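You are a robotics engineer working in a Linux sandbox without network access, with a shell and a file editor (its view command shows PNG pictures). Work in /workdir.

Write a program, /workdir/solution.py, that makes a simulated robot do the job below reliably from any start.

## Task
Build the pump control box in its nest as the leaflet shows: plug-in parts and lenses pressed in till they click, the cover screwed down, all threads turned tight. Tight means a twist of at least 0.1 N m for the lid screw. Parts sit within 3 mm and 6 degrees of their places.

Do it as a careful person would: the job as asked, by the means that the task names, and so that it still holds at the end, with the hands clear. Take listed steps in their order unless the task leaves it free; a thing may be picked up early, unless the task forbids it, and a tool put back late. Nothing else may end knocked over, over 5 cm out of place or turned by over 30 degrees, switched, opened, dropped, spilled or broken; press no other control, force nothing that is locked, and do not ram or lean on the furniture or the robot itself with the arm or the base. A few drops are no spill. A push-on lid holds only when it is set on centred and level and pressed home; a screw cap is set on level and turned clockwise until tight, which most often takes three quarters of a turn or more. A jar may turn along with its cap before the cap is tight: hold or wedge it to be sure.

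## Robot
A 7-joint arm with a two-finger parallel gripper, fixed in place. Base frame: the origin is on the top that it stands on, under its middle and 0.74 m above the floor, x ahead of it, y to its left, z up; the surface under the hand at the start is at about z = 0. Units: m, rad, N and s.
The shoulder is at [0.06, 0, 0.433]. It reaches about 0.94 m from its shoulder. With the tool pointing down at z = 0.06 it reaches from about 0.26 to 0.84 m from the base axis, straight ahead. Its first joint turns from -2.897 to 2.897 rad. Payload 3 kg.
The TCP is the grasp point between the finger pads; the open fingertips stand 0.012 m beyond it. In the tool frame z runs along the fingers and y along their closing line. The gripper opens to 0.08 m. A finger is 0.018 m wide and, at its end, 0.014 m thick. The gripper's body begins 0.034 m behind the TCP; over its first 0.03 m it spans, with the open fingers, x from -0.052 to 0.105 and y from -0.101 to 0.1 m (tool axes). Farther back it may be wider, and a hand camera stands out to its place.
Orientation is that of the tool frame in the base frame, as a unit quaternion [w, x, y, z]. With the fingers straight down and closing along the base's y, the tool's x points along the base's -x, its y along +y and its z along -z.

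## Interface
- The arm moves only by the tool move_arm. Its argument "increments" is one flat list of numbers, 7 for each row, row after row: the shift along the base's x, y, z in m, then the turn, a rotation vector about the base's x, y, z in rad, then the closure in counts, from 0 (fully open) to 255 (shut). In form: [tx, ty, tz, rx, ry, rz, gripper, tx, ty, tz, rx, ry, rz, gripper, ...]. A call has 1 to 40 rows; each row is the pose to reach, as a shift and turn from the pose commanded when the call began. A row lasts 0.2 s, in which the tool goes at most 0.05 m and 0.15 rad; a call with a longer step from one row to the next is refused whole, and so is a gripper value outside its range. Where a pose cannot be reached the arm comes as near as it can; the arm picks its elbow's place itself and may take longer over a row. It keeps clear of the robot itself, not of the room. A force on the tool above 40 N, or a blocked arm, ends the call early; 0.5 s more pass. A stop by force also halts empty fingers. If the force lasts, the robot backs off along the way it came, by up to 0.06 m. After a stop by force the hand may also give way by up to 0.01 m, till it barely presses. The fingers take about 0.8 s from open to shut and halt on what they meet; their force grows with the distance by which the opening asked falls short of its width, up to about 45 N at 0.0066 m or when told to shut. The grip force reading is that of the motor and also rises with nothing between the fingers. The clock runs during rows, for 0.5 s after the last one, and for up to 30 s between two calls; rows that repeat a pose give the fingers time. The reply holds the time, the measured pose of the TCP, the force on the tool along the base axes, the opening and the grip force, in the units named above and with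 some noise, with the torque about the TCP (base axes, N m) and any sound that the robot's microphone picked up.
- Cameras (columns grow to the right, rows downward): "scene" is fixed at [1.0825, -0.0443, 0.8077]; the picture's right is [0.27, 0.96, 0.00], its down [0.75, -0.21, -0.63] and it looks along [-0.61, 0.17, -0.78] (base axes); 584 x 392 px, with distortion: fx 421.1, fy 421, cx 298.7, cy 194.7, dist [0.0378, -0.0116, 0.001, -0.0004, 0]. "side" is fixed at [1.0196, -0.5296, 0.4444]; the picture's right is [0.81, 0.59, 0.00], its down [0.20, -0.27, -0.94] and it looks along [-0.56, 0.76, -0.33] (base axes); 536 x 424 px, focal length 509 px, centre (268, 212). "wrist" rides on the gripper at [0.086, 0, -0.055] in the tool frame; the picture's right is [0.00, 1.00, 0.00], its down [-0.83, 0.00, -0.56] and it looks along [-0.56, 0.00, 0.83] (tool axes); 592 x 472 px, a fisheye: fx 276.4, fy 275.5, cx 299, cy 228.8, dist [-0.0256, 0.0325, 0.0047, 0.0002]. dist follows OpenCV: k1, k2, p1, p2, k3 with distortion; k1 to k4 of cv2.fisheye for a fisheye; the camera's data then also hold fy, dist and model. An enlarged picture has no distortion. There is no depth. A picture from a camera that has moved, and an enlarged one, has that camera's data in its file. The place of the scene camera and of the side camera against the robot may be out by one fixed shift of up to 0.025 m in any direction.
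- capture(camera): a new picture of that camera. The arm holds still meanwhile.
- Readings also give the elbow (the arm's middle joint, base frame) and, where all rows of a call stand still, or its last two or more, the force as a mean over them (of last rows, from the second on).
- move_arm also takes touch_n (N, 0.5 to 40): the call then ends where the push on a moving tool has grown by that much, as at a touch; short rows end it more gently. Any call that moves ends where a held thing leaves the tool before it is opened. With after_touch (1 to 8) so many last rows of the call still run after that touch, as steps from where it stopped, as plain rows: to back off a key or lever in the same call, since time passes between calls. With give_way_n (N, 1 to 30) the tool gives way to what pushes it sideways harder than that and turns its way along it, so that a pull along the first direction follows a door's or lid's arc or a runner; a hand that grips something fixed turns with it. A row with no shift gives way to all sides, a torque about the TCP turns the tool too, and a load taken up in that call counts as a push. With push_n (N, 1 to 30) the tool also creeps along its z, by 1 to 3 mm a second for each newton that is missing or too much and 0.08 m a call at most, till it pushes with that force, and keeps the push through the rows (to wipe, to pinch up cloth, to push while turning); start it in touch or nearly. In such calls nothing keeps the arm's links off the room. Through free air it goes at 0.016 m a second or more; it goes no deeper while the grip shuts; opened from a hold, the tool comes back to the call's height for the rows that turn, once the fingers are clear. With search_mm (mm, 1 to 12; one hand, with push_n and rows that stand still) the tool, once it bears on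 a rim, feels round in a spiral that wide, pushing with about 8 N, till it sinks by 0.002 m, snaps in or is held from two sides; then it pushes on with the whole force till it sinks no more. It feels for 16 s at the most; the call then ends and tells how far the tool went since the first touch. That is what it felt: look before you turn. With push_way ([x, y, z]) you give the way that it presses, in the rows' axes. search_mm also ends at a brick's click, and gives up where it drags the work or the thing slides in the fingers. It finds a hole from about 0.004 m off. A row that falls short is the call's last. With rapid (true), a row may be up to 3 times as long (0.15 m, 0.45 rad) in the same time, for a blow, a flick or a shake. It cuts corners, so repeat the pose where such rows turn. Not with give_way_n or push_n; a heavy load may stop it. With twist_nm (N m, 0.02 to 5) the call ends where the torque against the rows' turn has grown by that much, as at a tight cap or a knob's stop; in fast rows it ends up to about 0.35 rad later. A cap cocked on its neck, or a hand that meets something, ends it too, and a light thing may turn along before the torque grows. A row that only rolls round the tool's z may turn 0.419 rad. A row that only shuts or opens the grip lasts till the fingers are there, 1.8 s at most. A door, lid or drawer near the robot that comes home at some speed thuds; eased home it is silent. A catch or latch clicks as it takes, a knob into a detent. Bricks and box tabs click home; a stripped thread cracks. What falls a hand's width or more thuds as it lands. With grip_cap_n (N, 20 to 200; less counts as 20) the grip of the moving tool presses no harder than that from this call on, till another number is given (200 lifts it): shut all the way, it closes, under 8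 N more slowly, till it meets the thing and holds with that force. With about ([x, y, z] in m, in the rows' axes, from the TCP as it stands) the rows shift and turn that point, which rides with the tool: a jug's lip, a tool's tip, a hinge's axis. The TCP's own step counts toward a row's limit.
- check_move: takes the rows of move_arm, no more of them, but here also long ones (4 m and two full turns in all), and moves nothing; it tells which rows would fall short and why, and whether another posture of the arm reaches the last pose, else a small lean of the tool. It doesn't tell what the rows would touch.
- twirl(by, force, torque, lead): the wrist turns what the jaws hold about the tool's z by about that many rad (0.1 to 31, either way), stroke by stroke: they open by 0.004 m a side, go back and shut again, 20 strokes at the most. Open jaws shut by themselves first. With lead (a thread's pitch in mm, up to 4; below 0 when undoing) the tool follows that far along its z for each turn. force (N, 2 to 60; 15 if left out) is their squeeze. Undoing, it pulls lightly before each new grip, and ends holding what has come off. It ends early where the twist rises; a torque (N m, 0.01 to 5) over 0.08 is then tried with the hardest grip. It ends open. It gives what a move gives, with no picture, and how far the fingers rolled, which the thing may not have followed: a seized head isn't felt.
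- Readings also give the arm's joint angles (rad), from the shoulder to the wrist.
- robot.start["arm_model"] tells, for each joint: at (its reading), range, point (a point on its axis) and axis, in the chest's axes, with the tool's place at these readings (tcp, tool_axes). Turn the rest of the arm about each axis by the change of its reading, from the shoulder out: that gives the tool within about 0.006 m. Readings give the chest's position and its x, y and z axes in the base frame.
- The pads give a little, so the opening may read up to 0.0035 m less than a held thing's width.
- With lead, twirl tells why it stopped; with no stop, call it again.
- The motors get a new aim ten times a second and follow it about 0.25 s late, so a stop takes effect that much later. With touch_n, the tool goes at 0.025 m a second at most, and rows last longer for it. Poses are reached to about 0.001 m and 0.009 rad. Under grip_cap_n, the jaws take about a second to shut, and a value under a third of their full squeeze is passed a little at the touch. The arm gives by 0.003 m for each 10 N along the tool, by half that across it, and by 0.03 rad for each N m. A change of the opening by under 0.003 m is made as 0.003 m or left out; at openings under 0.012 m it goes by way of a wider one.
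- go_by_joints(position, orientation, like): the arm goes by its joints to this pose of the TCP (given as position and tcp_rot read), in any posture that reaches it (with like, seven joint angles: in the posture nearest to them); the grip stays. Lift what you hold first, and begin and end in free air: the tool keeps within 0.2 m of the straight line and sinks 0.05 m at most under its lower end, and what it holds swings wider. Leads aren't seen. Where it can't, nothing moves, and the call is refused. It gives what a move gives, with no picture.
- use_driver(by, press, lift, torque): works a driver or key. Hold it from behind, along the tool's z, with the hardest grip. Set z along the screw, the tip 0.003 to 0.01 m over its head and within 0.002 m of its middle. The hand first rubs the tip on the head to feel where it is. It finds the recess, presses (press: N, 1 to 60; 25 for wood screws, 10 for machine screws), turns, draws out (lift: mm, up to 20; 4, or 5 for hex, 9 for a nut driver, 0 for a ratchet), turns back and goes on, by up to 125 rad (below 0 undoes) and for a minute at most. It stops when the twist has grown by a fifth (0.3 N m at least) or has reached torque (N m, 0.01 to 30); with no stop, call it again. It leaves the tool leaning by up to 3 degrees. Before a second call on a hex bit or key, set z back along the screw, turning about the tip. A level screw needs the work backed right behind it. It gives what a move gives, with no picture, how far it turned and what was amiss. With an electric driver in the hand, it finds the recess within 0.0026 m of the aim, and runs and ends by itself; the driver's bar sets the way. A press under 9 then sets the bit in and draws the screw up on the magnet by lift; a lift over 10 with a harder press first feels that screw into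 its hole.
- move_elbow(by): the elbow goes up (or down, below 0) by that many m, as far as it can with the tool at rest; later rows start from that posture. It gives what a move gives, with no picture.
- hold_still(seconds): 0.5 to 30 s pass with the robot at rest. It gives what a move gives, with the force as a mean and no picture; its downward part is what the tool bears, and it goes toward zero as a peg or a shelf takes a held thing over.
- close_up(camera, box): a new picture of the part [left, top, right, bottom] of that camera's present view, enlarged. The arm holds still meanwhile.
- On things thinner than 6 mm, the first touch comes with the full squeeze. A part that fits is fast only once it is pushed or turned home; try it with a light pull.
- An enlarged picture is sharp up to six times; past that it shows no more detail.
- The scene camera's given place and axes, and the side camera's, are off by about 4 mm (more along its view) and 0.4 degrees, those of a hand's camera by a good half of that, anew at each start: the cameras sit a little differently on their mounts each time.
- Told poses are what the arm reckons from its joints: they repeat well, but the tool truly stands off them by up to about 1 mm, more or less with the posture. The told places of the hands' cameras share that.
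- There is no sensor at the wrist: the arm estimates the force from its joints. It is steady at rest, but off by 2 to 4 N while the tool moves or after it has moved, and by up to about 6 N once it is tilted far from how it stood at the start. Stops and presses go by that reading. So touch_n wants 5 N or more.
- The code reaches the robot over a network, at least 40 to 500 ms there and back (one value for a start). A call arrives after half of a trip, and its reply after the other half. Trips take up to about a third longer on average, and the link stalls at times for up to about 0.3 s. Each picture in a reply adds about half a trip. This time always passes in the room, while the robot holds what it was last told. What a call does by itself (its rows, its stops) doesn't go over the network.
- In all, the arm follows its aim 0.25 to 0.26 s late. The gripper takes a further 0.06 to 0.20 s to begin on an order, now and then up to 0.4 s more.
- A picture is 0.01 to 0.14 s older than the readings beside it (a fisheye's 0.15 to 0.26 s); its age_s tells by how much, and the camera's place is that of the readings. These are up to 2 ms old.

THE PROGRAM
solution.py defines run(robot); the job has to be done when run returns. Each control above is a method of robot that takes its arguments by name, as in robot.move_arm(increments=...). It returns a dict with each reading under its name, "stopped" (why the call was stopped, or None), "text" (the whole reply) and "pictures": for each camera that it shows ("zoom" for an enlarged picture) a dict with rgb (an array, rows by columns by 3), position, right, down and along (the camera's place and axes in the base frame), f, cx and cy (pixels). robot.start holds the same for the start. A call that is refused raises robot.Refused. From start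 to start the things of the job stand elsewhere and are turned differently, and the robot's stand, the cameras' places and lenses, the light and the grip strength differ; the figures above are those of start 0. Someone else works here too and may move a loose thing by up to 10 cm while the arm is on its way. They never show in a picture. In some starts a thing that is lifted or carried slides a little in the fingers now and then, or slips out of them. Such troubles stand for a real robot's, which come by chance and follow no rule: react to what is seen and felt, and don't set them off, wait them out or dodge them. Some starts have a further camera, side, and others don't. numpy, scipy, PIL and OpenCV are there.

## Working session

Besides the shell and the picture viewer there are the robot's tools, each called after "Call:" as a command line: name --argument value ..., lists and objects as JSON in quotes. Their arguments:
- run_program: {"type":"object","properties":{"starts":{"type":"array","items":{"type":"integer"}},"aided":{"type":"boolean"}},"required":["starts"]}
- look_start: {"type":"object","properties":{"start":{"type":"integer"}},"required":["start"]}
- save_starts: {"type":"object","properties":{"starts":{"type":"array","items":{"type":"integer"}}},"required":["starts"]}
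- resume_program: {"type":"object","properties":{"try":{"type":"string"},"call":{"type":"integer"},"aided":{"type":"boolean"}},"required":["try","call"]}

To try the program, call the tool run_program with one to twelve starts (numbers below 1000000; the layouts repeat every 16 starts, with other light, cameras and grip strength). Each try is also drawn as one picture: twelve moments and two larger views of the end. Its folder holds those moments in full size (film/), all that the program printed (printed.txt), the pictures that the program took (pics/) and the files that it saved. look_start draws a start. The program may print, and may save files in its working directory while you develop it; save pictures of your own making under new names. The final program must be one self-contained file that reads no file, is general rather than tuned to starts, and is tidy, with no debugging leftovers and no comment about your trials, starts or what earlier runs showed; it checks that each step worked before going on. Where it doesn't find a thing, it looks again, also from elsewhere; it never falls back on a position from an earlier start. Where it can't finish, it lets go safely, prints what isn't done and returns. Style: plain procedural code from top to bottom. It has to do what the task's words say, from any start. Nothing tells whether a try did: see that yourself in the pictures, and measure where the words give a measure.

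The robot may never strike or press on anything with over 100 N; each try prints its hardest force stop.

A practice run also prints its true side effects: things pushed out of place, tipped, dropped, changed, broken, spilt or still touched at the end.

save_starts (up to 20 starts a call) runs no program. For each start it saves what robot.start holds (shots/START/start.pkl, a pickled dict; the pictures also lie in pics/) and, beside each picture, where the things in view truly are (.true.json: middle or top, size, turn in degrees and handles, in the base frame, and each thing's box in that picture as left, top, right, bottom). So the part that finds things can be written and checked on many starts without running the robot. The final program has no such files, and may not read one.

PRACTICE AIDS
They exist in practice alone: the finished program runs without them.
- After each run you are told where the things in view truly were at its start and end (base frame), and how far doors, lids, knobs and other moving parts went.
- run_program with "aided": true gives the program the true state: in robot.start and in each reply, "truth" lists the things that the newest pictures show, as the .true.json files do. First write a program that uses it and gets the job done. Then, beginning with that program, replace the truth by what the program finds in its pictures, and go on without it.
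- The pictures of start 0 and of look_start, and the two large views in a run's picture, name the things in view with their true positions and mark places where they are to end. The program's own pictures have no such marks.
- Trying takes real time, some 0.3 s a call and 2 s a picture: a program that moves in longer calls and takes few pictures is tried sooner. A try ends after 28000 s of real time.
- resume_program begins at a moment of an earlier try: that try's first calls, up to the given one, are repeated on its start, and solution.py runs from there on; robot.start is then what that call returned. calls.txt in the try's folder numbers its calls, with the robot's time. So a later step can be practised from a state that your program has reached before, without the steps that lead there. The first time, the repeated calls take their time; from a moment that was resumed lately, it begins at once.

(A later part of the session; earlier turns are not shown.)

```bash
cd /workdir; cat src/g_plan.py
```

```text
# ---------------------------------------------------------------- room and reach

def balls_along(profile, half_width):
    """Balls (x, y, z, radius) on a profile of (x, height over the TCP), drawn out along the tool's y."""
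    corners = np.array(profile, float)
    line = np.unique(np.vstack([np.linspace(a, b, 2 + int(norm(b - a) / 12)) for a, b in zip(corners, corners[1:])]), axis=0)
    return [(x, y, -height, 2.5) for x, height in line for y in np.linspace(-half_width, half_width, int(half_width / 4.5))]


BODY = np.array([*balls_along([(-30, 100), (-30, 60), (-21, 44), (-13, 35), (13, 35), (21, 44), (30, 60), (30, 100)], 102),
                 *balls_along([(-53, 85), (-53, 44), (-28, 44)], 18),
                 *balls_along([(30, 75), (80, 47), (107, 63.5), (116, 87)], 20), (0, 0, -150, 62), (0, 0, -215, 62)])
FINGER = np.array([(x, share * np.interp(height, (6.3, 22.7), (14, 25.5)), -height, 0) for x in np.linspace(-9, 9, 5)
                   for height in (-12, -7, -1, 6, 10, 14, 18, 23, 29) for share in (0, 0.5, 1)])
HOVER = 55
PITCHES = np.radians([0, 10, -10, 20, -20, 28, -28, 34, -34, 45, 56])


def room_round(points, radii, skipped):
    """The least distance, up to 30 mm, between balls and what stands about."""
    least = 30.0
    for solids, T in obstacles(*skipped):
        local = apply(inv(T), points)
        low, high = (solids[:, :3] - solids[:, 3:6]).min(0), (solids[:, :3] + solids[:, 3:6]).max(0)
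        near = np.maximum(low - local, local - high).max(1) < radii + least
        if near.any():
            least = min(least, (depth_in(solids, local[near]) - radii[near]).min())
    return least


def hand_room(tool, opening, *skipped):
    finger = FINGER + [0, opening / 2, 0, 0]
    balls = np.r_[BODY, finger, finger * [1, -1, 1, 1]]
    points = apply(tool, balls[:, :3])
    over_bench = (points[:, 2] - balls[:, 3]).min()
    return min(room_round(points, balls[:, 3], skipped), 3 * over_bench)


def load_room(thing, pose):
    return room_round(apply(pose, thing.form.skin), np.zeros(len(thing.form.skin)), [thing])


def strain(tool):
    """Below zero where the arm takes a tool pose with ease, its elbow up."""
    turn = wrist_roll(tool)[0]
    flange = backed(tool, 207)[:3, 3] - cell.shoulder
    out = toward(heading(flange))
    outward, aside = np.arcsin(tool[:3, 2] @ out), np.arcsin(tool[:3, 2] @ np.cross(Z, out))
    far, high = norm(flange[:2]) - 88 * np.cos(outward), flange[2] - 88 * np.sin(outward)
    span = np.hypot(far, high)
    forearm = np.arctan2(far, -high) - np.arccos(min((392.8 ** 2 + span ** 2 - 326.7 ** 2) / (2 * 392.8 * span), 1))
    bend = forearm - outward - 0.212
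    return max((span - 706) / 200, (215 - span) / 200, -1.85 - turn, turn - 3.4, -0.48 - bend,
               abs(aside) - 0.3 - 1.2 * max(bend, 0))


def travel(goal, opening=None):
    """Goes to a tool pose by the lowest way that is clear, for the hand and for what it holds."""
    def room(tool):
        load = load_room(cell.held, tool @ cell.grip) if cell.held else 30
        return min(hand_room(tool, max(cell.gap, cell.opening)), load)

    def lifted(tool, height):
        return shifted(tool, max(height - tool[2, 3], 0) * Z)

    if abs(cell.joints[4]) > 2:
        turn_wrist_back()
    if opening is not None:
        cell.opening = opening
    start = cell.aim
    ease = max(0.05, strain(start), strain(goal)) + 0.01
    half = glide(start, goal, 10)
    half = half[len(half) // 2]
    detours = [[], *([shifted(half, out * toward(bearing(half[:3, 3])))] for out in (60, -60, 150))]
    exits = [start, shifted(start, 40 * toward(bearing(start[:3, 3])))]
    for need in (min(15, room(start) - 1.5, room(goal) - 1.5), 3):
        for height, first, detour in itertools.product(range(60, 401, 20), exits, detours):
            corners = [first, *(lifted(T, height) for T in (first, *detour, goal)), goal]
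            corners = [B for A, B in zip([start] + corners, corners) if apart(A, B) > 0.01]
            poses = [T for A, B in zip([start] + corners, corners) for T in glide(A, B, 18)]
            if all(strain(T) < ease for T in poses) and all(room(T) > need for T in poses[2::4] + poses):
                move(*corners, goal, step=30 if cell.held else 45)
                raise_elbow()
                if apart(cell.tool, goal) > 4:
                    move(goal, goal)
                if apart(cell.tool, goal) > 4:
                    raise Setback("the arm does not reach its pose")
                return
    raise Setback("there is no clear way for the hand")


def look_at(place, height, facing):
    """Brings the camera to see a place from above, looking about toward facing. Gives whether it could."""
    ring = place + 60 * np.array([toward(angle) for angle in range(6)])
    options = []
    for turn, slant in itertools.product(np.arange(-1.6, 3.3, 0.4), (0.36, 0.6, 0.15)):
        yaw = bearing(place) + turn
        tool = hand(place * [1, 1, 0] + (86 - slant * (height + 55 - place[2])) * toward(yaw) + height * Z, yaw)
        if strain(tool) < 0 and hand_room(tool, cell.opening) > 15:
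            eye = (tool @ cell.mount)[:3, 3]
            hidden = np.any([blocked(solids, apply(inv(T), ring), apply(inv(T), eye)).any(1)
                             for solids, T in obstacles() if solids[:, 2].max() > 90], 0)
            options.append((abs(wrap(yaw - facing)) + 3 * abs(slant - 0.36) + 3 * hidden.mean(), len(options), tool))
    if options:
        travel(min(options)[2])
    return bool(options)


# ---------------------------------------------------------------- choosing a grip

def posture(pose):
    """0 for a thing that stands upright, 1 for one that lies, 2 for one on its head."""
    return int(round(1 - pose[2, 2]))


def lowest(thing, pose):
    return apply(pose, thing.form.skin)[:, 2].min()


def pad_middle(height, pitch):
    """How far toward the hand from its tip a pitched pad has its middle, at a height over that tip."""
    slope = abs(np.sin(pitch)) + 1e-6
    return np.sign(pitch) * (height * slope + (np.clip(-height / slope, -9, 9) + 9) / 2) / np.cos(pitch)


def grips_for(thing, askew):
    """The ways to take a thing, the best first. Askew, the pads turn it square to themselves as they shut."""
    form, R, lying = thing.form, thing.pose[:3, :3], posture(thing.pose) == 1
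    solid = form.solids[form.handle]
    middle = apply(thing.pose, solid[:3])
    top, floor = middle[2] + abs(R[2]) @ solid[3:6], lowest(thing, thing.pose)
    if posture(thing.pose) == 2:
        top = floor + form.size[2]
    widths = form.size if is_small(thing) else 2 * solid[3:6]
    if form.repeat:
        ways = [(heading(R[:, k]) + side * np.pi / 2, widths[k]) for k in (0, 1) for side in (-1, 1)
                if abs(R[2, k]) < 0.7 and widths[k] < 60]
    else:
        ways = [(heading(R[:, 2]) + turn, widths[0]) for turn in np.arange(0, 6.2, np.pi if lying else np.pi / 12)]
    depths = form.overlaps if posture(thing.pose) == 0 else (min(top - floor, 22), min(top - floor, 22) - 4)
    errors = itertools.product((0, 0.25, -0.25, 0.5, -0.5, 0.7, -0.7) if form.repeat or lying else (0,), (0, 0.18, -0.18, 0.35, -0.35))
    shifts = ([(aside, *error) for error in errors if any(error) for aside in (0, -8, 8)] if askew
              else [(aside, 0, 0) for aside in (0, -4, 4, -8, 8)])
    roll_now, grips = wrist_roll(cell.tool)[0], []
    for (yaw, width), pitch, depth, (aside, skew, tilt) in itertools.product(ways, PITCHES, depths, shifts):
        length = 2 * abs(toward(yaw) @ R) @ solid[3:6]
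        tips = max(top - depth, floor + 1.5 + 9 * abs(np.sin(pitch)))
        if (abs(aside) > 0.31 * length * bool(form.repeat or lying) or width * abs(np.tan(skew)) > length
                or (tilt and top - tips < 5 + width / 2 * abs(tilt))):
            continue
        touch = max(middle[2], floor + 4) if lying else (top + tips) / 2
        place = middle + (aside - pad_middle(touch - tips, pitch)) * toward(yaw)
        square = backed(hand([*place[:2], tips], yaw, pitch), 12)
        pivot = frame([*middle[:2], touch])
        tool = pivot @ frame(0, rot(skew * Z) @ rot(tilt * square[:3, 0])) @ inv(pivot) @ square
        if strain(tool) < 0 and strain(backed(tool, HOVER)) < 0:
            cost = (3 * abs(pitch) + 3 * abs(skew) + 6 * abs(tilt) + (depths[0] - depth) / 8 + abs(aside) / 5
                    + width / 8 + 8 * max(strain(tool) + 0.08, 0) + 0.15 * abs(wrist_roll(tool)[0] - roll_now)
                    + sum(2 / (1 + apart(tool, other) / 10) for other in thing.spoilt))
            grips.append(SimpleNamespace(cost=cost, tool=tool, width=width, depth=depth, hold=inv(square) @ thing.pose,
                                         span=width + length * abs(skew) + depth * abs(tilt), pitch=pitch, askew=askew))
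    return sorted(grips, key=lambda grip: grip.cost)


def seatings(thing, grip, host, seats):
    """The ways to put a thing into one of its seats. A screw may be let go a little short of it."""
    if grip.askew or np.arccos(min(-grip.hold[2, 2], 1)) > thing.form.lean:
        return []
    shorts = (0, 4, 8) if thing.kind == "screw" else (0,)
    return [SimpleNamespace(cost=short + 10 * rank, host=host, seat=seat, place=seat @ at(0, 0, 0, turn), short=short)
            for rank, seat in enumerate(seats) for short in shorts
            for turn in np.arange(0, 6.2, thing.form.repeat or np.pi / 12)]


def free_spots(thing):
    """Places on the bench in front of the nest with room all round, the nearest first."""
    spots = apply(cell.base.pose, [(x, y, 0) for x in range(-250, 351, 40) for y in (-150, -195)])
    spots = [spot for spot in spots if 350 < norm((spot - cell.shoulder)[:2]) < 580
             and room_round(spot[None] + 10 * Z, np.array([thing.form.radius]), [thing]) > 20]
    return sorted(spots, key=lambda spot: norm(spot - thing.pose[:3, 3]))


def stagings(thing, grip, spots, wanted):
    """The ways to set a thing down in the wanted posture, so that it is handy for the next grip."""
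    options = []
    for quarter, spare, turn in itertools.product((0, 1, -1), (0, 0.1, 0.2), np.arange(-2, 5) * np.pi / 4):
        pitch = grip.pitch + quarter * (np.pi / 2 - spare)
        pose = hand(np.zeros(3), turn, pitch) @ grip.hold
        foot = abs(toward(turn) @ pose[:3, :3]) @ (thing.form.size - 3) / thing.form.size[2]
        if (abs(pitch) > 1.1 or posture(pose) != wanted or spare > 0.55 * foot * abs(quarter)
                or (wanted == 1 and pose[0, 2] < 0.9) or (wanted == 2 and abs(np.sin(turn)) > 0.1)):
            continue
        pose = shifted(pose, -apply(pose, thing.form.middle) * [1, 1, 0] - lowest(thing, pose) * Z)
        options += [SimpleNamespace(cost=rank + 30 * spare, host=None, place=at(*spot, bearing(spot)) @ pose, short=0)
                    for rank, spot in enumerate(spots[:6])]
    return options


def release_width(width):
    return max(width + 3.3, 12.5)


def end_pose(way, hold, lift=0.0):
    """The tool pose that holds a thing lift mm over its place."""
    place = way.place if way.host is None else way.host.pose @ way.place
    return shifted(place, lift * Z) @ inv(hold)


def best_way(thing, grip, ways, need):
    """Of the ways to put a thing, the cheapest that is within reach and leaves the fingers room to open."""
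    ends = [(way, end_pose(way, grip.hold, way.short)) for way in ways]
    turn = wrist_roll(grip.tool)[0]
    for way, tool in sorted(ends, key=lambda end: end[0].cost + abs(wrist_roll(end[1])[0] - turn)):
        if strain(tool) < 0 and all(hand_room(T, release_width(grip.width), thing) > need for T in
                                    (tool, backed(tool, 12), backed(tool, 30), backed(tool, HOVER), shifted(tool, 25 * Z))):
            return way
    return None


def choose_grip(thing, host, seats):
    """A grip with room for the fingers, and where it takes the thing: to a seat if it can, else to a handier place."""
    def room_for(grip, need):
        return (all(hand_room(backed(grip.tool, back), grip.span + 2 * need + 4, thing) > need for back in (0, 12, 30, HOVER))
                and all(load_room(thing, backed(grip.tool, back) @ grip.hold) > 1 for back in (20, 38, HOVER)))

    spots, now = free_spots(thing), posture(thing.pose)
    postures = [wanted for wanted in (now - 1, now) if wanted >= (thing.kind == "screw")]
    for askew in (False, True) if is_small(thing) else (False,):
        grips = grips_for(thing, askew)
        for wanted, need, grip in itertools.product((None, *postures), (4, 2, 0.6), grips):
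            ways = seatings(thing, grip, host, seats) if wanted is None else stagings(thing, grip, spots, wanted)
            way = ways and room_for(grip, max(need, 1.5)) and best_way(thing, grip, ways, need)
            if way:
                grip.opening = grip.span + 2 * max(need, 1.5) + 4
                return grip, way
    return None, None
```

```bash
cd /workdir; cat src/h_job.py
```

```text
# ---------------------------------------------------------------- looking round

# Places to look at, in the nest's frame, and the way to look at each, in degrees.
WIDE_LOOKS = [(0, 200, 90), (-230, 60, 150), (-470, 90, 180), (310, 30, 0), (130, -130, 0), (-230, -130, 180)]
NEAR_LOOKS = [(330, -100, 0), (270, 70, 0), (140, -130, 0), (-200, -140, 180), (-20, -180, 90), (-230, 60, 150),
              (0, 0, 90), (0, 160, 90), (-420, -100, 180), (-470, 120, 180), (470, -130, 0), (450, 150, 0)]


def missing():
    return [thing for thing in cell.things if not thing.sure]


def ring_of_views(height, turns):
    """Pictures of the base from several sides."""
    middle, views = middle_of(cell.base), []
    for turn in turns:
        yaw = bearing(middle) + turn
        tool = hand(middle * [1, 1, 0] + (95 - 0.3 * height) * toward(yaw) + height * Z, yaw)
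        if strain(tool) < 0 and hand_room(tool, cell.opening) > 15:
            travel(tool)
            views.append(enlarge(middle, 135))
    return views


def calibrate(views):
    """Fits the base, either way round, and the camera's place on the hand to the pictures."""
    others = [(STAND, np.eye(4))]
    result = max((fit(views, cell.base.form, cell.base.pose @ at(0, 0, 0, turn), (5, 5, 0.3, 0, 0, 3), (9, 6, 4, 3, 2, 1, 1, 0.6, 0.6),
                      others, eye_slack=(2, 2, 2, 0.1, 0.1, 0.1)) for turn in (0, np.pi)), key=lambda result: result.support)
    cell.base.sure = result.support > 0.6
    if cell.base.sure:
        cell.base.pose, cell.eye = result.pose, result.eye


def find_nest():
    """Sweeps over the bench till something like the base shows, and makes sure from above. Gives those pictures."""
    form, others = cell.base.form, [(STAND, np.eye(4))]
    move(shifted(cell.aim, (380 - cell.aim[2, 3]) * Z))
    for distance, angle in itertools.product((420, 560), np.radians([25, -10, 55, -50, 85])):
        travel(hand(cell.shoulder * [1, 1, 0] + distance * toward(angle) + 380 * Z, angle))
        view = capture()
        found = [match(view, form, place, 50, form.rests, others) for place in patches(view, cell.base)]
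        for result in sorted(found, key=lambda result: -result.support)[:2]:
            cell.base.pose = result.pose
            views = ring_of_views(305, (0.8, -1.5, 3.0))
            if views:
                cell.base.pose = match(views[0], form, result.pose[:3, 3], 30, form.rests, others).pose
                calibrate(views)
            if cell.base.sure:
                return views
            cell.base.pose = None
    raise Impasse("the base is not to be seen")


def look_round(looks, is_sought, radius=None, height=310):
    """Goes from look to look, and again from other sides, till nothing that is sought is missing."""
    for turn, (x, y, facing) in itertools.product((0, 100, -100), looks):
        if not any(map(is_sought, missing())):
            return
        place = apply(cell.base.pose, (x + 0.3 * turn, y, 0))
        if look_at(place, height, heading(cell.base.pose[:3, 0]) + np.radians(facing + turn)):
            scan(enlarge(place, radius) if radius else capture())
    lost = [thing.kind for thing in missing() if is_sought(thing)]
    if lost:
        raise Impasse("nowhere to be seen: " + ", ".join(lost))


def survey():
    views = find_nest()
    look_round(WIDE_LOOKS, lambda thing: not is_small(thing))
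    look_round(NEAR_LOOKS, is_small, radius=150)
    calibrate(views + ring_of_views(130, (3.0, 1.5, 0, -1.5)))
    if not cell.base.sure:
        raise Impasse("the base is not where it was seen")


def find(thing):
    """Looks for a thing round where it was last, from several sides, and then all over the bench."""
    place, facing = middle_of(thing) * [1, 1, 0], heading(-cell.tool[:3, 0])
    for height, radius, turn in ((170, 110, 0), (170, 110, 1.6), (260, 150, 3.2), (170, 110, -1.6)):
        if not thing.sure and look_at(place, height, facing + turn):
            scan(enlarge(place, radius) if is_small(thing) else capture())
    thing.fallen |= not thing.sure
    looks = sorted(NEAR_LOOKS, key=lambda look: norm(apply(cell.base.pose, (*look[:2], 0)) - place))
    look_round(looks, lambda other: other is thing, radius=140 if is_small(thing) else None, height=250)


# ---------------------------------------------------------------- taking and putting

def view_for(thing, place):
    return enlarge(place, 85) if is_small(thing) else capture()


def shove_out(thing):
    """Pushes a thing out from under the robot's stand, with the fingertips behind its handle."""
    solid = thing.form.solids[thing.form.handle]
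    options = []
    for side, flip, pitch, skew in itertools.product((1, -1), (0, np.pi), (0, 0.25, 0.5), (0, 0.3, -0.3)):
        out = side * thing.pose[:3, 1]
        tips = apply(thing.pose, solid[:3]) - (solid[4] + 13) * out - 2 * Z
        tool = backed(hand(tips + 7 * np.sin(pitch) * Z, heading(out) + flip, pitch * np.cos(flip)), 12)
        shift = 45 * toward(heading(out) + skew)
        poses = [backed(tool, HOVER), backed(tool, 25), tool, shifted(tool, shift)]
        room = min(hand_room(T, 40, thing) for T in poses)
        if room > 3 and max(map(strain, poses)) < 0:
            gain = load_room(thing, shifted(thing.pose, shift + 40 * Z))
            options.append((-min(room, 10) - min(gain, 15) + 5 * pitch + 8 * abs(skew), len(options), poses))
    if not options:
        raise Setback("there is no room to take it")
    above, _, tool, end = min(options)[2]
    travel(above, 40)
    move(tool, step=5, touch_n=8)
    thing.pose = shifted(thing.pose, 0.9 * (end - tool)[:3, 3])
    move(end, step=5, touch_n=15)
    move(shifted(end, 0.1 * (tool - end)[:3, 3]), shifted(end, 0.1 * (tool - end)[:3, 3] + HOVER * Z), step=15)
    thing.sure = False
    find(thing)


def take(thing, host, seats):
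    """Picks a thing up after a last look at it. Gives where it is to go."""
    looked_from = None
    for _ in range(8):
        grip, way = choose_grip(thing, host, seats)
        if grip is None and not is_small(thing):
            shove_out(thing)
            continue
        if grip is None:
            thing.sure = False
            raise Setback("there is no room to take it")
        above = backed(grip.tool, HOVER)
        thing.spoilt.append(grip.tool)
        if looked_from is not None and apart(looked_from, above) < 25:
            break
        travel(above, grip.opening)
        thing.spoilt.pop()
        view, looked_from = view_for(thing, middle_of(thing)), above
        scan(view)
        thing.sure = thing.sure and (thing.loose or recheck(view, thing) is not False)
        if not thing.sure:
            find(thing)
    else:
        raise Setback("no grip holds good")
    cell.opening = grip.opening
    move(above, step=10)
    move(grip.tool, step=5, touch_n=8)
    if apart(cell.tool, grip.tool) > 3.5:
        raise Setback("the hand does not reach it")
    miss = apply(inv(grip.tool), cell.tool[:3, 3])
    set_fingers(0, grip_cap_n=thing.form.squeeze)
    if not -4 < cell.gap - grip.width < 2:
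        raise Setback("the fingers have not found it")
    thing.spoilt.pop()
    cell.held, cell.grip, cell.width, thing.loose = thing, shifted(grip.hold, -miss * [1, 0, 1]), grip.width, True
    move(above, step=12)
    return way


def is_holding():
    return cell.held is not None and cell.opening == 0 and cell.gap > cell.width - 4


def let_go():
    """Opens the fingers as far as there is room, and draws the hand back."""
    thing, cell.held = cell.held, None
    thing.pose, thing.seen_from = cell.tool @ cell.grip, np.inf
    least = release_width(max(cell.width, cell.gap))
    set_fingers(next((least + more for more in (8, 4, 2)
                      if all(hand_room(backed(cell.tool, back), least + more, thing)
                             > min(hand_room(cell.tool, least, thing) - 0.1, 2.5) for back in (0, 12, 30))), least))
    move(backed(cell.aim, 12), backed(cell.aim, HOVER), step=12)


def check_grip(view, thing):
    """Measures whether the thing has slid in the fingers. The grooves of the pads centre what is round."""
    def measure(start, slack):
        return fit([view], thing.form, view.tool @ start @ cell.grip, slack, (3, 2, 1, 1, 0.6, 0.6),
                   [(hand_solids(view.gap), view.tool)], view.tool[:3, :3])

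    kept = measure(np.eye(4), (1, 0.3, 0, 0, 0, 0) if thing.form.repeat else (0.1, 0.1, 1, 0, 0, 0))
    slid = max((measure(frame(slide * Z, rot(tilt * Y)), (1, 0.3, 2, 0, 0.3, 0))
                for slide in (0, 3, 7) for tilt in (0, 0.15, -0.15)), key=lambda result: result.support)
    if slid.support > max(kept.support + 0.15, 0.55):
        cell.grip = inv(view.tool) @ slid.pose
    elif kept.support > 0.5:
        cell.grip = (cell.grip + inv(view.tool) @ kept.pose) / 2


def line_up(thing, way):
    """Measures the thing in the fingers and its host below in one picture, and brings it just over its place."""
    view = view_for(thing, apply(cell.tool, 45 * Z))
    check_grip(view, thing)
    result = fit([view], way.host.form, way.host.pose, (0.7, 0.7, 0, 0, 0, 0.4), (2, 1, 0.6, 0.6), screens(view, way.host))
    if result.support > 0.35 and result.shown > 0.15:
        way.host.pose = result.pose
    settle(end_pose(way, cell.grip, thing.form.entry + 3))


def standing_proud(way):
    """How far the thing in the fingers is from the bottom of its place."""
    return cell.tool[2, 3] - end_pose(way, cell.grip)[2, 3]


def feel_in(thing, way):
    """Lowers a thing into its seat, feeling round for the opening if it lands on the rim."""
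    rim = way.short + 3 if thing.kind == "screw" else thing.form.entry - 0.8
    if way.short:
        send(glide(cell.aim, end_pose(way, cell.grip, way.short), 2), touch_n=6)
    else:
        press(6)
    if standing_proud(way) > rim and is_holding():
        press(9, rounds=1, search_mm=3)
    if not is_holding():
        raise Setback("it has left the fingers")
    if not way.short:
        bear(thing.form.push, end_pose(way, cell.grip)[2, 3] - 3)
        bear(2)
    if standing_proud(way) > (4.5 if thing.form.clicks else rim) and not clicked():
        raise Setback("it does not go in")


def set_aside(thing, way):
    """Sets the thing in the fingers down on the bench, for a better grip."""
    tool = end_pose(way, cell.grip)
    travel(shifted(tool, HOVER * Z))
    move(shifted(tool, 9 * Z), step=12)
    if send(glide(cell.aim, shifted(tool, -1.0 * Z), 1.5), touch_n=5):
        send([shifted(cell.aim, 0.7 * Z)])
    let_go()
    up = thing.pose[2, :3]
    rest = max((np.where(up < 0, [-1, -1, 1], 1) * rest[2, :3] for rest in thing.form.rests), key=lambda rest: rest @ up)
    pose = frame(0, thing.pose[:3, :3] @ rot(swing(rest, up)))
    thing.pose = shifted(pose, (middle_of(thing) - apply(pose, thing.form.middle)) * [1, 1, 0] - lowest(thing, pose) * Z)


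# ---------------------------------------------------------------- building in

def see_in_seat(thing, seat):
    """Looks, if need be from several sides, how a thing stands in its seat."""
    middle, facing = apply(seat, thing.form.middle), heading(-cell.tool[:3, 0])
    slack = (0.3, 0.3, 3, 0.2, 0.2, 0.2) if is_small(thing) else (1, 1, 2, 1, 1, 1)
    for turn in (0, 1.6, 3.2, -1.6):
        if turn == 0 or look_at(middle, middle[2] + 60 + thing.form.radius, facing + turn):
            view = view_for(thing, middle)
            result = max((fit([view], thing.form, shifted(seat, lift * Z), slack, (2, 1.5, 1, 0.6, 0.6), screens(view, thing))
                          for lift in (0, 4, 8)), key=lambda result: result.support)
            if result.support > 0.5 and norm(apply(result.pose, thing.form.middle)[:2] - middle[:2]) < 3:
                thing.pose, thing.sure, thing.loose = result.pose, True, False
                return
    thing.sure, thing.fallen = False, True
    raise Setback("it is not in its seat")


def press_with_fingertips(thing, seat, force, clearance):
    """Presses on top of a thing, coming down from clearance mm over its seat. Gives how far it then stands over it."""
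    top = apply(seat, thing.form.solids[thing.form.handle][:3] * [1, 1, 0] + (thing.form.size[2] + 12) * Z)
    tools = [hand(top, heading(seat[:3, 0]) + turn * np.pi / 2) for turn in range(4)]
    tool = min((T for T in tools if strain(T) < 0), key=lambda T: apart(T, cell.tool) / 100 - min(hand_room(T, 0, thing), 8))
    travel(shifted(tool, 40 * Z), 0)
    settle(shifted(tool, clearance * Z))
    press(6)
    if force > 6:
        bear(force, top[2] - 3)
    proud = cell.tool[2, 3] - top[2]
    bear(3)
    move(shifted(tool, 40 * Z), step=15)
    return proud


def press_home(thing, seat):
    """Presses a thing down till it is level with its seat and, if it is of that kind, has clicked.

    Gives the seat at the height that was felt.
    """
    for force in (thing.form.push, thing.form.push, 6):
        proud = press_with_fingertips(thing, seat, force, 14 if thing.form.clicks else 8)
        if abs(proud) < 2.2 and (clicked() or not thing.form.clicks or force == 6):
            return shifted(seat, proud * Z)
        if proud < -4:
            thing.sure, thing.fallen = False, True
            raise Setback("it is not in its seat")
    see_in_seat(thing, seat)
    raise Setback("it is not home")


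def wind(head, strokes):
    """Turns a screw clockwise with the hardest grip, stroke by stroke. The pads slip once it is tight."""
    tool = hand(head, bearing(head) + 3.0)
    travel(shifted(tool, 25 * Z), 19)
    settle(shifted(tool, 9 * Z))
    move(tool, step=2, touch_n=8)
    for _ in range(strokes):
        set_fingers(0, grip_cap_n=200)
        roll(4.6)
        set_fingers(19)
        move(shifted(cell.aim, 2 * Z))
        roll(-4.6)
        move(tool)


def twist_is_felt():
    """Tries the screw between the fingers with a little more than the twist that counts as tight."""
    stop = str(note(cell.robot.twirl(by=3, force=40, torque=0.14, lead=0.1))["stopped"])
    cell.aim, cell.opening = cell.tool, cell.gap
    slipped = re.search(r"at about ([\d.]+) N m", stop)
    return "torque asked" in stop or bool(slipped and float(slipped[1]) > 0.11)


def screw_down(thing, seat):
    """Turns the screw that stands in its hole till it is down and tight, the fingertips just clear of the cover."""
    head = seat[:3, 3] + (thing.form.size[2] - 3.3 + 12) * Z

    def draw_off():
        set_fingers(19)
        rise_to(head[2] + 30)

    for strokes in (7, 3, 3, 3, 3):
        try:
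            wind(head, strokes)
            tight = twist_is_felt()
            draw_off()
            if abs(press_with_fingertips(thing, seat, 6, THREAD + 4)) < 1.0 and tight:
                wind(head, 2)
                draw_off()
                return
        except Setback as trouble:
            print(f"screw: {trouble}")
            draw_off()
    see_in_seat(thing, seat)
    raise Setback("it does not come tight")


def set_in(thing, way):
    """Puts the thing in the fingers into its seat and makes sure that it is home. It may also have dropped in."""
    cell.heard = ""
    try:
        travel(end_pose(way, cell.grip, HOVER))
        line_up(thing, way)
        feel_in(thing, way)
        felt = standing_proud(way)
        let_go()
    except Setback:
        if is_holding() or norm((cell.tool - end_pose(way, cell.grip))[:2, 3]) > 10:
            raise
        felt = np.inf
        recover()
    seat = way.host.pose @ way.place
    if not (clicked() and abs(felt) < 2.5):
        see_in_seat(thing, seat)
        seen = (apply(thing.pose, thing.form.skin) - apply(seat, thing.form.skin))[:, 2].max()
        if thing.kind == "screw":
            seat = shifted(seat, -THREAD * Z)
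            screw_down(thing, seat)
        elif thing.kind != "grommet" or felt > 1.5 or seen > 2.5:
            seat = press_home(thing, seat)
    thing.pose, thing.loose, thing.done = seat, False, True


def recover():
    """After a setback: frees the hand, and gets clear of the work."""
    thing = cell.held
    if cell.held and not is_holding():
        thing.pose, cell.held = cell.tool @ cell.grip, None
        thing.sure, thing.fallen = False, True
    if not cell.held and cell.opening == 0:
        set_fingers(cell.gap + 5)
    if cell.tool[2, 3] < 150:
        send(glide(cell.aim, backed(cell.aim, 40), 10))
    if cell.held:
        grip = SimpleNamespace(tool=cell.tool, pitch=np.arcsin(cell.tool[2, 0]), hold=cell.grip, width=cell.width)
        way = best_way(thing, grip, stagings(thing, grip, free_spots(thing), posture(cell.tool @ cell.grip)), 1)
        if not way:
            raise Setback("there is no place to set it down")
        set_aside(thing, way)


def build_in(kind, host, seats):
    """Builds one thing of a kind into one of the free seats, which is then struck off."""
    thing = min((thing for thing in things(kind) if not thing.done),
                key=lambda thing: norm((thing.pose - host.pose @ seats[0])[:3, 3]))
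    hindered = False
    for _ in range(12):
        try:
            if hindered:
                recover()
            hindered = False
            if not thing.sure:
                find(thing)
            way = take(thing, host, seats)
            if way.host:
                set_in(thing, way)
                seats[:] = [seat for seat in seats if seat is not way.seat]
                return
            set_aside(thing, way)
        except Setback as trouble:
            print(f"{kind}: {trouble}")
            hindered = True
    raise Impasse(f"the {kind} cannot be built in")


def leaflet_steps():
    """In the leaflet's order: the kind of thing, what it goes into, and its seats there."""
    base, board, cover = (things(kind)[0] for kind in ("base", "board", "cover"))
    return [("grommet", base, [at(x, -74.5, 14) for x in (-46, 0, 46)]),
            ("board", base, [at(0, 8, 20)]),
            *((kind, board, [at(x, y, 2) for _, x, y in sockets])
              for kind, sockets in itertools.groupby(SOCKETS, lambda socket: socket[0])),
            ("cover", base, [at(0, 0, 32)]),
            ("screw", cover, [at(x, 0, 26) for x in (-86, 86)]),
            ("green lens", cover, [at(-26, -48, 36)]),
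            ("red lens", cover, [at(26, -48, 36)])]


def begin(robot):
    picture = robot.start["pictures"]["wrist"]
    cell.robot, cell.heard, cell.held, cell.opening, cell.eye = robot, "", None, 80, np.eye(4)
    note(robot.start)
    cell.aim, cell.mount = cell.tool, inv(cell.tool) @ told_pose(picture)
    cell.shoulder = 1000 * np.array(robot.start["chest position"]) + 60 * X
    cell.lens = view_of(picture)
    pixels = picture["rgb"].reshape(-1, 3).astype(float)
    plain = pixels[(pixels.min(1) > 0.65 * pixels.max(1)) & (pixels.max(1) > 50) & (pixels.max(1) < 245)]
    cell.grey = np.median(plain / plain[:, 1:2], 0)
    cell.things = [new_thing(number, kind) for number, kind in enumerate(KINDS)]
    cell.base = things("base")[0]


def run(robot):
    begin(robot)
    steps = leaflet_steps()
    try:
        survey()
        for kind, host, seats in steps:
            while seats:
                build_in(kind, host, seats)
        print("The box is built.")
    except (Impasse, Setback, robot.Refused) as trouble:
        print(f"Stopped: {trouble}. Not built in: {', '.join(kind for kind, _, seats in steps for _ in seats)}.")
        with contextlib.suppress(Setback, robot.Refused):
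            recover()
    rise_to(200)
```

```bash
cd /workdir; cat dev/hooks.py; echo ------; cat dev/mk.sh dev/lg.sh dev/sum.sh; echo ------; cat dev/off.py dev/z.py dev/pl.py dev/res.py dev/ed.py; nproc; free -g; df -h /workdir /tmp
```

```text
# ================================================================ development hooks
import pickle, time, sys, traceback, os
np.set_printoptions(precision=1, suppress=True, linewidth=200)
DEV = SimpleNamespace(n=0, t=0, calls=0, fits=[], t0=time.time())
def P(*a):
    with open('log.txt', 'a') as f: f.write(' '.join(map(str, ('%4.0f c%d' % (DEV.t, DEV.calls), *a))) + '\n')
def xyy(T): return np.array([*T[:3, 3], np.degrees(heading(T[:3, 0]))])
def six(T): return np.r_[T[:3, 3], np.degrees(rotvec(T[:3, :3]))]
_note = note
def note(r):
    DEV.t = r.get('t', DEV.t); DEV.calls += 1
    _note(r)
    with open('trace.txt', 'a') as f:
        who = [x.name for x in traceback.extract_stack()[-6:-1] if x.name not in ('g', 'send', '<module>')][-2:]
        lean = wrist_roll(cell.tool) if hasattr(cell, 'shoulder') else (0, np.zeros(3))
        f.write('c%d %.1f %s %s roll %.2f lean %s gap %.1f F %s q %s %s\n' % (DEV.calls, DEV.t, '/'.join(who), cell.tool[:3, 3], lean[0], np.degrees(lean[1][:2]), cell.gap, cell.force,
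                np.round(r.get('joint angles', []), 2).tolist(), ' '.join(l for l in str(r.get('text')).split('\n') if 'short' in l or 'reach' in l)[:300]))
    if 'fingers rolled' in r: P('   twirl', r['fingers rolled'], r.get('strokes'), cell.tool[:3, 3], cell.force)
    if r.get('stopped') or r.get('heard'): P('   >>', str(r.get('stopped'))[:150], r.get('heard') or '', cell.tool[:3, 3], 'gap %.1f' % cell.gap, cell.force)
    return r
def state():
    ix = lambda t: None if t is None else t.number
    return dict(things=[{k: v for k, v in vars(t).items() if k != 'form'} for t in getattr(cell, 'things', [])], held=ix(cell.held),
                **{k: getattr(cell, k, None) for k in ('shoulder', 'eye', 'grey', 'grip', 'width', 'opening', 'aim', 'mount', 'tool', 'gap')})
_view_of = view_of
def view_of(p):
    v = _view_of(p); DEV.n += 1; v.n = DEV.calls - 1
    cv2.imwrite('v%03d.png' % v.n, v.rgb[:, :, ::-1])
    pickle.dump(({k: x for k, x in vars(v).items() if k not in ('soft', 'tints', 'rgb')}, state()), open('v%03d.pkl' % v.n, 'wb'))
    return v
def wrapf(name, show):
    f = globals()[name]
    def g(*a, **k):
        t = time.process_time(); r = f(*a, **k); s = show(r, *a, **k)
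        if s is not None: P(name, s, '(%.1fs)' % (time.process_time() - t) if time.process_time() - t > 1.5 else '')
        return r
    globals()[name] = g
_fit = fit
def fit(views, form, pose, *a, **k):
    r = _fit(views, form, pose, *a, **k)
    who = sys._getframe(1); who = who.f_back if who.f_code.co_name == '<genexpr>' else who
    DEV.fits.append(r.support); DEV.best = max(DEV.fits[-3:])
    if who.f_code.co_name not in ('match', 'recheck', 'measure', 'see_in_seat'):
        P('   fit', who.f_code.co_name, [n for n in SHAPES if SHAPES[n] is form][0], 'v%d' % views[0].n, '%.2f/%.2f' % (r.support, r.shown), six(inv(pose) @ r.pose))
    return r
_scan = scan
def scan(v):
    t = time.process_time(); old = {x.number: (x.sure, x.pose) for x in cell.things}; _scan(v); o = []
    for x in cell.things:
        s, p = old[x.number]
        if s and not x.sure: o.append('LOST ' + x.kind)
        elif x.sure and (not s or norm((p - x.pose)[:3, 3]) > 3): o.append(('MOVED ' if s else '') + x.kind + str(xyy(x.pose).round().astype(int)) + ('' if posture(x.pose) == 0 or x.kind == 'leaflet' else ' P%d' % posture(x.pose)))
    if o or time.process_time() - t > 3: P('scan v%d' % v.n, '; '.join(o), '(%.1fs)' % (time.process_time() - t))
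wrapf('calibrate', lambda r, v: f'{len(v)} base {xyy(cell.base.pose)} eye {cell.eye[:3, 3]} {np.degrees(rotvec(cell.eye[:3, :3])).round(2).tolist()} mounts {np.array([(inv(w.tool) @ w.told)[:3, 3] for w in v[:3]]).ravel()}')
wrapf('choose_grip', lambda r, t, h, s: 'none' if r[0] is None else f'{t.kind} at {xyy(t.pose)} yaw {np.degrees(heading(-r[0].tool[:3, 0])):.0f} pitch {np.degrees(r[0].pitch):.0f} w {r[0].width:.0f} d {r[0].depth:.0f} open {r[0].opening:.0f} askew {r[0].askew} final {bool(r[1].host)} short {r[1].short}')
wrapf('press', lambda r, f, **k: f'{f} {cell.tool[:3, 3]} F {cell.force}' if f > 4 else None)
_bear = bear
def bear(f, *a):
    n = DEV.calls; _bear(f, *a)
    if f > 6: P('bear', f, DEV.calls - n, cell.tool[:3, 3], 'F', cell.force)
wrapf('feel_in', lambda r, t, w: f'proud {standing_proud(w):.1f}')
wrapf('take', lambda r, *a: f'gap {cell.gap:.1f}')
wrapf('press_with_fingertips', lambda r, *a: '%.1f' % r)
wrapf('see_in_seat', lambda r, t, s: f'v{DEV.calls - 1} {DEV.best:.2f} {six(inv(s) @ t.pose)}')
_check_grip = check_grip
def check_grip(v, t):
    g = cell.grip; DEV.fits = []; _check_grip(v, t); P('check_grip v%d kept %.2f slid %.2f' % (v.n, DEV.fits[0], max(DEV.fits[1:])), (cell.grip - g)[:3, 3], np.degrees(rotvec(cell.grip[:3, :3] @ g[:3, :3].T)))
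_build_in = build_in
def build_in(kind, host, seat):
    pickle.dump(state(), open('s%03d.pkl' % (DEV.calls - 1), 'wb')); P('====', kind, 'real %.0f' % (time.time() - DEV.t0)); _build_in(kind, host, seat)
_run = run
def run(robot):
    try: _run(robot)
    except Exception: traceback.print_exc(file=sys.stdout)
    P('END real %.0f' % (time.time() - DEV.t0))
    sys.stdout.write('real %.0f ' % (time.time() - DEV.t0) + ' | '.join(DEV.said)[-500:] + '\n')
DEV.said = []
def print(*a):
    DEV.said.append('c%d ' % DEV.calls + ' '.join(map(str, a))[:70]); P('PRINT', *a)
------
cd /workdir; cat src/*.py > /tmp/sol.py
if [ "$1" != final ]; then cat dev/hooks.py >> /tmp/sol.py; [ -n "$1" ] && cat "$1" >> /tmp/sol.py; fi
cp /tmp/sol.py solution.py; python3 -m py_compile solution.py && wc -l solution.py
# lg.sh run_dir_glob from_call to_call [width]
awk -v a=$2 -v b=$3 '{c=substr($2,2)+0; if (c>=a && c<=b) print}' /workdir/runs/$1/log.txt | sed 's/(the readings are.*stop)//; s/; the commanded pose[^[]* \(snap\|thud\|click\)/ \1/; s/; the commanded pose[^[]*/ /; s/askew False //; s/final True short 0//; s/the force on the tool changed by as much as was asked/TOUCH/; s/the force on the tool passed its limit/LIMIT/; s/stopped in row/row/; s/^ *[0-9]* //; s/press_with_fingertips/tips/; s/choose_grip/grip/; s/  */ /g' | cut -c1-${4:-170}
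# sum.sh rundir : one line per step
sh /workdir/dev/lg.sh $1 0 5000 ${2:-90} | grep "====\|row\|PRINT\|thud\|MOVED\|LOST\|END\|crack\|final False" | awk '/====/{printf "%s%s%s ", (p?"\n":""), substr($3,1,4), $1; p=0; next} {printf "\n   %s", $0; p=1}'; echo
------
import sys,glob,pickle,time,os
G=globals()
for f in sorted(glob.glob('/workdir/src/[a-z]_*.py')): exec(compile(open(f).read(),f,'exec'),G)
np.set_printoptions(precision=2,suppress=True,linewidth=170)
cell.mount=frame((86, 0, -55), np.array([[0, 1, 0], [-0.8269, 0, -0.5624], [-0.5624, 0, 0.8269]]).T); cell.eye=np.eye(4); cell.shoulder=np.array([60.,0,433])
def V(s,n):
    v=pickle.load(open(f'/workdir/data/{s}/{n}.pkl' if not n.startswith('/') else n,'rb')); v.pose=v.told@cell.eye; v.soft=cv2.GaussianBlur(np.sqrt(v.rgb.astype(np.float32)),(0,0),0.8); v.tints={}; v.name=n; return v
def TRUTH(s): return pickle.load(open(f'/workdir/data/{s}/truth.pkl','rb'))
NAMES={'cable grommet':'grommet','control board':'board','control box cover':'cover','fuse carrier':'fuse','motor relay':'relay','program module':'module','plug-in capacitor':'capacitor','green lamp lens':'green lens','red lamp lens':'red lens','lid screw':'screw'}
def tpose(t):
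    c=np.array(t['centre'])*1000; k=NAMES.get(t['name'],t['name']); return k,at(c[0],c[1],4 if k in('screw','green lens','red lens') else 0,np.radians(t['yaw']))
def draw(v,form,pose,im=None,s=1,col=(255,0,255),others=()):
    if im is None: im=cv2.resize(v.rgb,None,fx=s,fy=s,interpolation=cv2.INTER_CUBIC)[:,:,::-1].copy()
    e=outline(v,form,pose,others)
    for u,o in zip((e.spots+.5)*s-.5,e.outer):
        cv2.circle(im,tuple((u*16).astype(int)),16,col if o else (0,255,255),-1,cv2.LINE_AA,4)
    return im
def sheet(ims,cols,out='/workdir/pics/m.png',size=None):
    if size: ims=[cv2.resize(i,None,fx=size/i.shape[1],fy=size/i.shape[1],interpolation=cv2.INTER_AREA) for i in ims]
    H=max(i.shape[0] for i in ims);W=max(i.shape[1] for i in ims)
    ims=[cv2.copyMakeBorder(i,0,H-i.shape[0],0,W-i.shape[1],0) for i in ims]
    while len(ims)%cols: ims.append(np.zeros_like(ims[0]))
    cv2.imwrite(out,np.vstack([np.hstack(ims[i:i+cols]) for i in range(0,len(ims),cols)]))
def label(im,t):
    cv2.putText(im,t,(4,22),0,0.8,(0,0,0),4); cv2.putText(im,t,(4,22),0,0.8,(0,255,255),2); return im
def xyy(T): return np.array([*T[:3,3],np.degrees(heading(T[:3,0]))])

def balance(s):
    flat=V(s,'sw2').rgb.reshape(-1,3).astype(float); plain=flat[(flat.min(1)>0.65*flat.max(1))&(flat.max(1)>50)&(flat.max(1)<245)]
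    cell.grey=np.median(plain/plain[:,1:2],0)
def ortho(v,F,x0,x1,y0,y1,res,step=10):
    a,b=np.meshgrid(np.arange(x0,x1,res),np.arange(y1,y0,-res)); uv=project(v,apply(F,np.stack([a,b,0*a],-1))).astype(np.float32)
    im=cv2.remap(v.rgb,uv,None,cv2.INTER_CUBIC)[:,:,::-1].copy()
    for x in range(-2000,2000,step):
        if x0<x<x1:
            cv2.putText(im,str(x),(int((x-x0)/res)-12,12),0,0.35,(0,255,255),1) if x%(2*step)==0 else 0
            for y in range(-2000,2000,step):
                if y0<y<y1:
                    cv2.circle(im,(int(round((x-x0)/res)),int(round((y1-y)/res))),1,(255,0,255),-1)
                    if x-step<=x0 and y%(2*step)==0: cv2.putText(im,str(y),(0,int((y1-y)/res)+4),0,0.35,(0,255,255),1)
    return im
def tune(build,p,steps,cases,rounds=3,slack=(3,3,0,0,0,3),reaches=(1.5,.8,.8)):
    # cases: list of (start,[views],pose,eye)
    p=dict(p)
    def val(p,upd=False):
        f=build(**p); o=[]
        for c in cases:
            cell.eye,cell.grey=c['eye'],c['grey']; r=fit(c['views'],f,c['pose'],slack,reaches,c.get('others',())); o.append(r.support)
            if upd: c['pose']=r.pose
        return np.mean(o)
    val(p,True); best=val(p,True); print('start',round(best,4))
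    for k in range(rounds):
        for n,h in steps.items():
            h=h/2**k
            for it in range(5):
                a,b=val({**p,n:p[n]-h}),val({**p,n:p[n]+h})
                if max(a,b)<=best: break
                p[n]+=h if b>a else -h; val(p,True); best=val(p)
        print(round(best,4),{n:round(v,2) for n,v in p.items()})
    return p
def case(s,names,pose):
    EY=pickle.load(open('/workdir/dev/eyes.pkl','rb')); cell.eye=EY[s][0]; balance(s)
    return dict(views=[V(s,n) for n in names],pose=pose,eye=cell.eye,grey=cell.grey,s=s)
def fresh():
    cell.things=[new_thing(*it) for it in enumerate(KINDS)]; cell.base=things('base')[0]; cell.held=None
def drawall(v):
    im=None
    for t in cell.things:
        if t.sure and t is not cell.held: im=draw(v,t.form,t.pose,im,others=screens(v,t))
    return im if im is not None else v.rgb[:,:,::-1].copy()

def rundir(run):
    run=str(run)
    if run.startswith('/'): return run
    a,_,b=run.partition('_')
    return sorted(glob.glob(f'/workdir/runs/{int(a):03d}_start'+(b or '*')))[0]
def load(run,n,restore=True):
    d=rundir(run)
    vv,st=pickle.load(open(f'{d}/v{n:03d}.pkl','rb')); v=SimpleNamespace(**vv)
    v.rgb=cv2.imread(f'{d}/v{n:03d}.png')[:,:,::-1].copy(); v.soft=cv2.GaussianBlur(np.sqrt(v.rgb.astype(np.float32)),(0,0),0.8); v.tints={}
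    if restore: put(st)
    return v
def put(st):
    for k,x in st.items():
        if k not in('things','held') and x is not None: setattr(cell,k,x)
    cell.things=[SimpleNamespace(**t,form=SHAPES[t['kind']]) for t in st['things']]
    cell.held=None if st['held'] is None else cell.things[st['held']]
    if cell.things: cell.base=things('base')[0]
def known(v,s=1):
    im=cv2.resize(v.rgb,None,fx=s,fy=s,interpolation=cv2.INTER_CUBIC)[:,:,::-1].copy()
    for t in cell.things:
        if t.pose is not None: draw(v,t.form,v.tool@cell.grip if t is cell.held else t.pose,im,s,(255,0,255) if t.sure else (0,0,255))
    return label(im,'v%d'%v.n)
exec(open('/workdir/dev/off.py').read())
def crop(run,n,place,r=30,size=520,gain=1.0,over=None):
    v=load(run,n); c=project(v,place); h=r*v.f[0]/norm(place-v.pose[:3,3]); s=size/2/h
    M=np.c_[s*np.eye(2),size/2-s*c]
    im=cv2.warpAffine((255*np.clip(gain*(v.rgb/255.)**0.6,0,1)).astype(np.uint8)[:,:,::-1].copy(),M,(size,size),flags=cv2.INTER_CUBIC)
    for form,pose in (over or []):
        e=outline(v,form,pose)
        for u in e.spots: cv2.circle(im,tuple(((u@M[:,:2].T+M[:,2])*16).astype(int)),16,(255,0,255),-1,cv2.LINE_AA,4)
    return label(im,'v%d'%n)
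exec(open('/workdir/dev/off.py').read())
import glob
def show(r,t):
    if r[0] is None: print(t.kind,'none'); return
    g,w=r; e=end_pose(w,g.hold)
    print(t.kind,xyy(t.pose).round(),'yaw %.0f pitch %.0f w %.0f d %.0f open %.0f'%(np.degrees(heading(-g.tool[:3,0])),np.degrees(g.pitch),g.width,g.depth,g.opening),'askew',g.askew,'final',bool(w.host),'room pick %.1f put %.1f'%(hand_room(g.tool,g.opening,t),hand_room(e,release_width(g.width),t)),'put yaw %.0f'%np.degrees(heading(-e[:3,0])), g.hold[:3,3].round(1))
def plan(run,n):
    put(pickle.load(open(f'{rundir(run)}/s{n:03d}.pkl','rb')))

    for k,h,seats in leaflet_steps():
        seats=[s for s in seats if not any(t.done and norm((t.pose - h.pose @ s)[:3, 3]) < 10 for t in things(k))]
        if seats:
            t=min((t for t in things(k) if not t.done),key=lambda t:norm((t.pose-h.pose@seats[0])[:3,3])); t0=time.time(); show(choose_grip(t,h,seats),t); print('   %.1fs'%(time.time()-t0)); return t,h,seats
# usage: res.py run call  -> solution.py that resumes there
import sys,glob,pickle,base64,os,zlib
a,_,b=sys.argv[1].partition('_'); n=int(sys.argv[2]); d=sorted(glob.glob(f'/workdir/runs/{int(a):03d}_start'+(b or '*')))[0]
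if os.path.exists(f'{d}/s{n:03d}.pkl'): st=pickle.load(open(f'{d}/s{n:03d}.pkl','rb'))
else:
    st=pickle.load(open(max(f for f in glob.glob(f'{d}/v???.pkl') if int(f[-7:-4])<=n),'rb'))[1]; st['aim']=None
lens=st.get('lens') or pickle.load(open(f'{d}/v000.pkl','rb'))[0]; st['lens']=lens
open('/tmp/extra.py','w').write(f'''
import base64, zlib
ST = pickle.loads(zlib.decompress(base64.b64decode({base64.b64encode(zlib.compress(pickle.dumps(st)))!r})))
def begin(robot):
    cell.robot, cell.heard = robot, ""
    DEV.calls = {n}; note(robot.start); cell.aim = cell.tool
    for k, x in ST.items():
        if k not in ('things', 'held', 'tool', 'gap') and x is not None: setattr(cell, k, x)
    cell.lens = SimpleNamespace(**ST['lens']); cell.held = None
    cell.things = [SimpleNamespace(**{{**vars(new_thing(t['number'], t['kind'])), **t}}) for t in ST['things']]; cell.base = things('base')[0]
    cell.held = None if ST['held'] is None else cell.things[ST['held']]
def survey(): pass
_steps = leaflet_steps
def leaflet_steps():
    return [(k, h, [s for s in seats if not any(t.done and norm((t.pose - h.pose @ s)[:3, 3]) < 10 for t in things(k))]) for k, h, seats in _steps()]
_state = state
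def state(): return dict(_state(), lens=ST['lens'])
''' + (open(sys.argv[3]).read() if len(sys.argv)>3 else ''))
os.system('sh /workdir/dev/mk.sh /tmp/extra.py'); print(os.path.basename(d))
def sub(f,a,b):
    f='/workdir/'+(f if '/' in f else 'src/'+f); s=open(f).read(); assert s.count(a)==1,(f,a,s.count(a)); open(f,'w').write(s.replace(a,b))
def cut(f,a,b,new):
    f='/workdir/'+(f if '/' in f else 'src/'+f); s=open(f).read(); i=s.index(a); j=s.index(b,i+1) if b else len(s); open(f,'w').write(s[:i]+new+s[j:])
2
               total        used        free      shared  buff/cache   available
Mem:               3           0           3           0           0           3
Swap:              0           0           0
Filesystem      Size  Used Avail Use% Mounted on
/dev/vda        252G  4.9G   77G   7% /
/dev/vda        252G  4.9G   77G   7% /
```

```bash
cd /workdir; for d in runs/038_start*; do echo "== $(basename $d)"; sh dev/lg.sh $(basename $d) 0 5000 110 | grep "PRINT\|thud\|END" | cut -c1-110 | awk 'NR<=9'; done
```

```text
== 038_start34
c175 PRINT relay: row 5: the held thing left the tool 
c180 PRINT relay: there is no room to take it
c183 PRINT relay: there is no room to take it
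c186 PRINT relay: there is no room to take it
c189 PRINT relay: there is no room to take it
c192 PRINT relay: there is no room to take it
c195 PRINT relay: there is no room to take it
c198 PRINT relay: there is no room to take it
c201 PRINT relay: there is no room to take it
== 038_start35
c224 PRINT capacitor: row 6: the held thing left the tool 
c728 PRINT The box is built.
c729 END real 1595
== 038_start36
c84 PRINT grommet: it is not in its seat
c192 PRINT Stopped: nowhere to be seen: grommet. Not built in: grommet, grommet, grommet, board, relay, capaci
c193 END real 1039
== 038_start38
c254 PRINT module: it does not go in
c336 PRINT fuse: it does not go in
c338 PRINT fuse: row 5: LIMIT at 47 N 
c351 PRINT fuse: the fingers have not found it
c360 PRINT fuse: the fingers have not found it
c368 PRINT fuse: the fingers have not found it
c377 PRINT fuse: the fingers have not found it
c385 PRINT fuse: the fingers have not found it
c394 PRINT fuse: the fingers have not found it
== 038_start39
c190 PRINT capacitor: row 6: the held thing left the tool 
c200 PRINT capacitor: row 12: TOUCH 
c207 PRINT capacitor: the fingers have not found it
c709 PRINT The box is built.
c710 END real 1736
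== 038_start40
c135 PRINT board: row 5: the held thing left the tool 
c146 PRINT board: the fingers have not found it
c160 PRINT board: row 4: the held thing left the tool 
c304 PRINT fuse: row 6: the held thing left the tool 
c436 PRINT Stopped: the fuse cannot be built in. Not built in: fuse, sensor plug, motor plug, mains plug, cove
c438 END real 1057
== 038_start41
c385 PRINT cover: row 10: TOUCH 
c388 PRINT cover: row 10: LIMIT at 40 N 
c392 PRINT cover: row 7: LIMIT at 40 N 
c395 PRINT cover: row 11: LIMIT at 47 N 
c398 PRINT cover: row 11: LIMIT at 68 N 
c401 PRINT cover: row 10: LIMIT at 40 N 
c404 PRINT cover: row 11: LIMIT at 40 N 
c407 PRINT cover: row 11: LIMIT at 50 N 
c410 PRINT cover: row 11: TOUCH 
== 038_start42
c681 PRINT The box is built.
c682 END real 1737
== 038_start43
c668 PRINT The box is built.
c669 END real 1515
== 038_start44
c379 PRINT cover: row 6: the held thing left the tool 
c679 PRINT The box is built.
c680 END real 1581
== 038_start46
c289 PRINT fuse: it does not go in
c419 PRINT cover: row 12: TOUCH 
c699 PRINT screw: row 6: TOUCH 
c817 PRINT The box is built.
c818 END real 2143
== 038_start47
c680 PRINT The box is built.
c681 END real 1702
```

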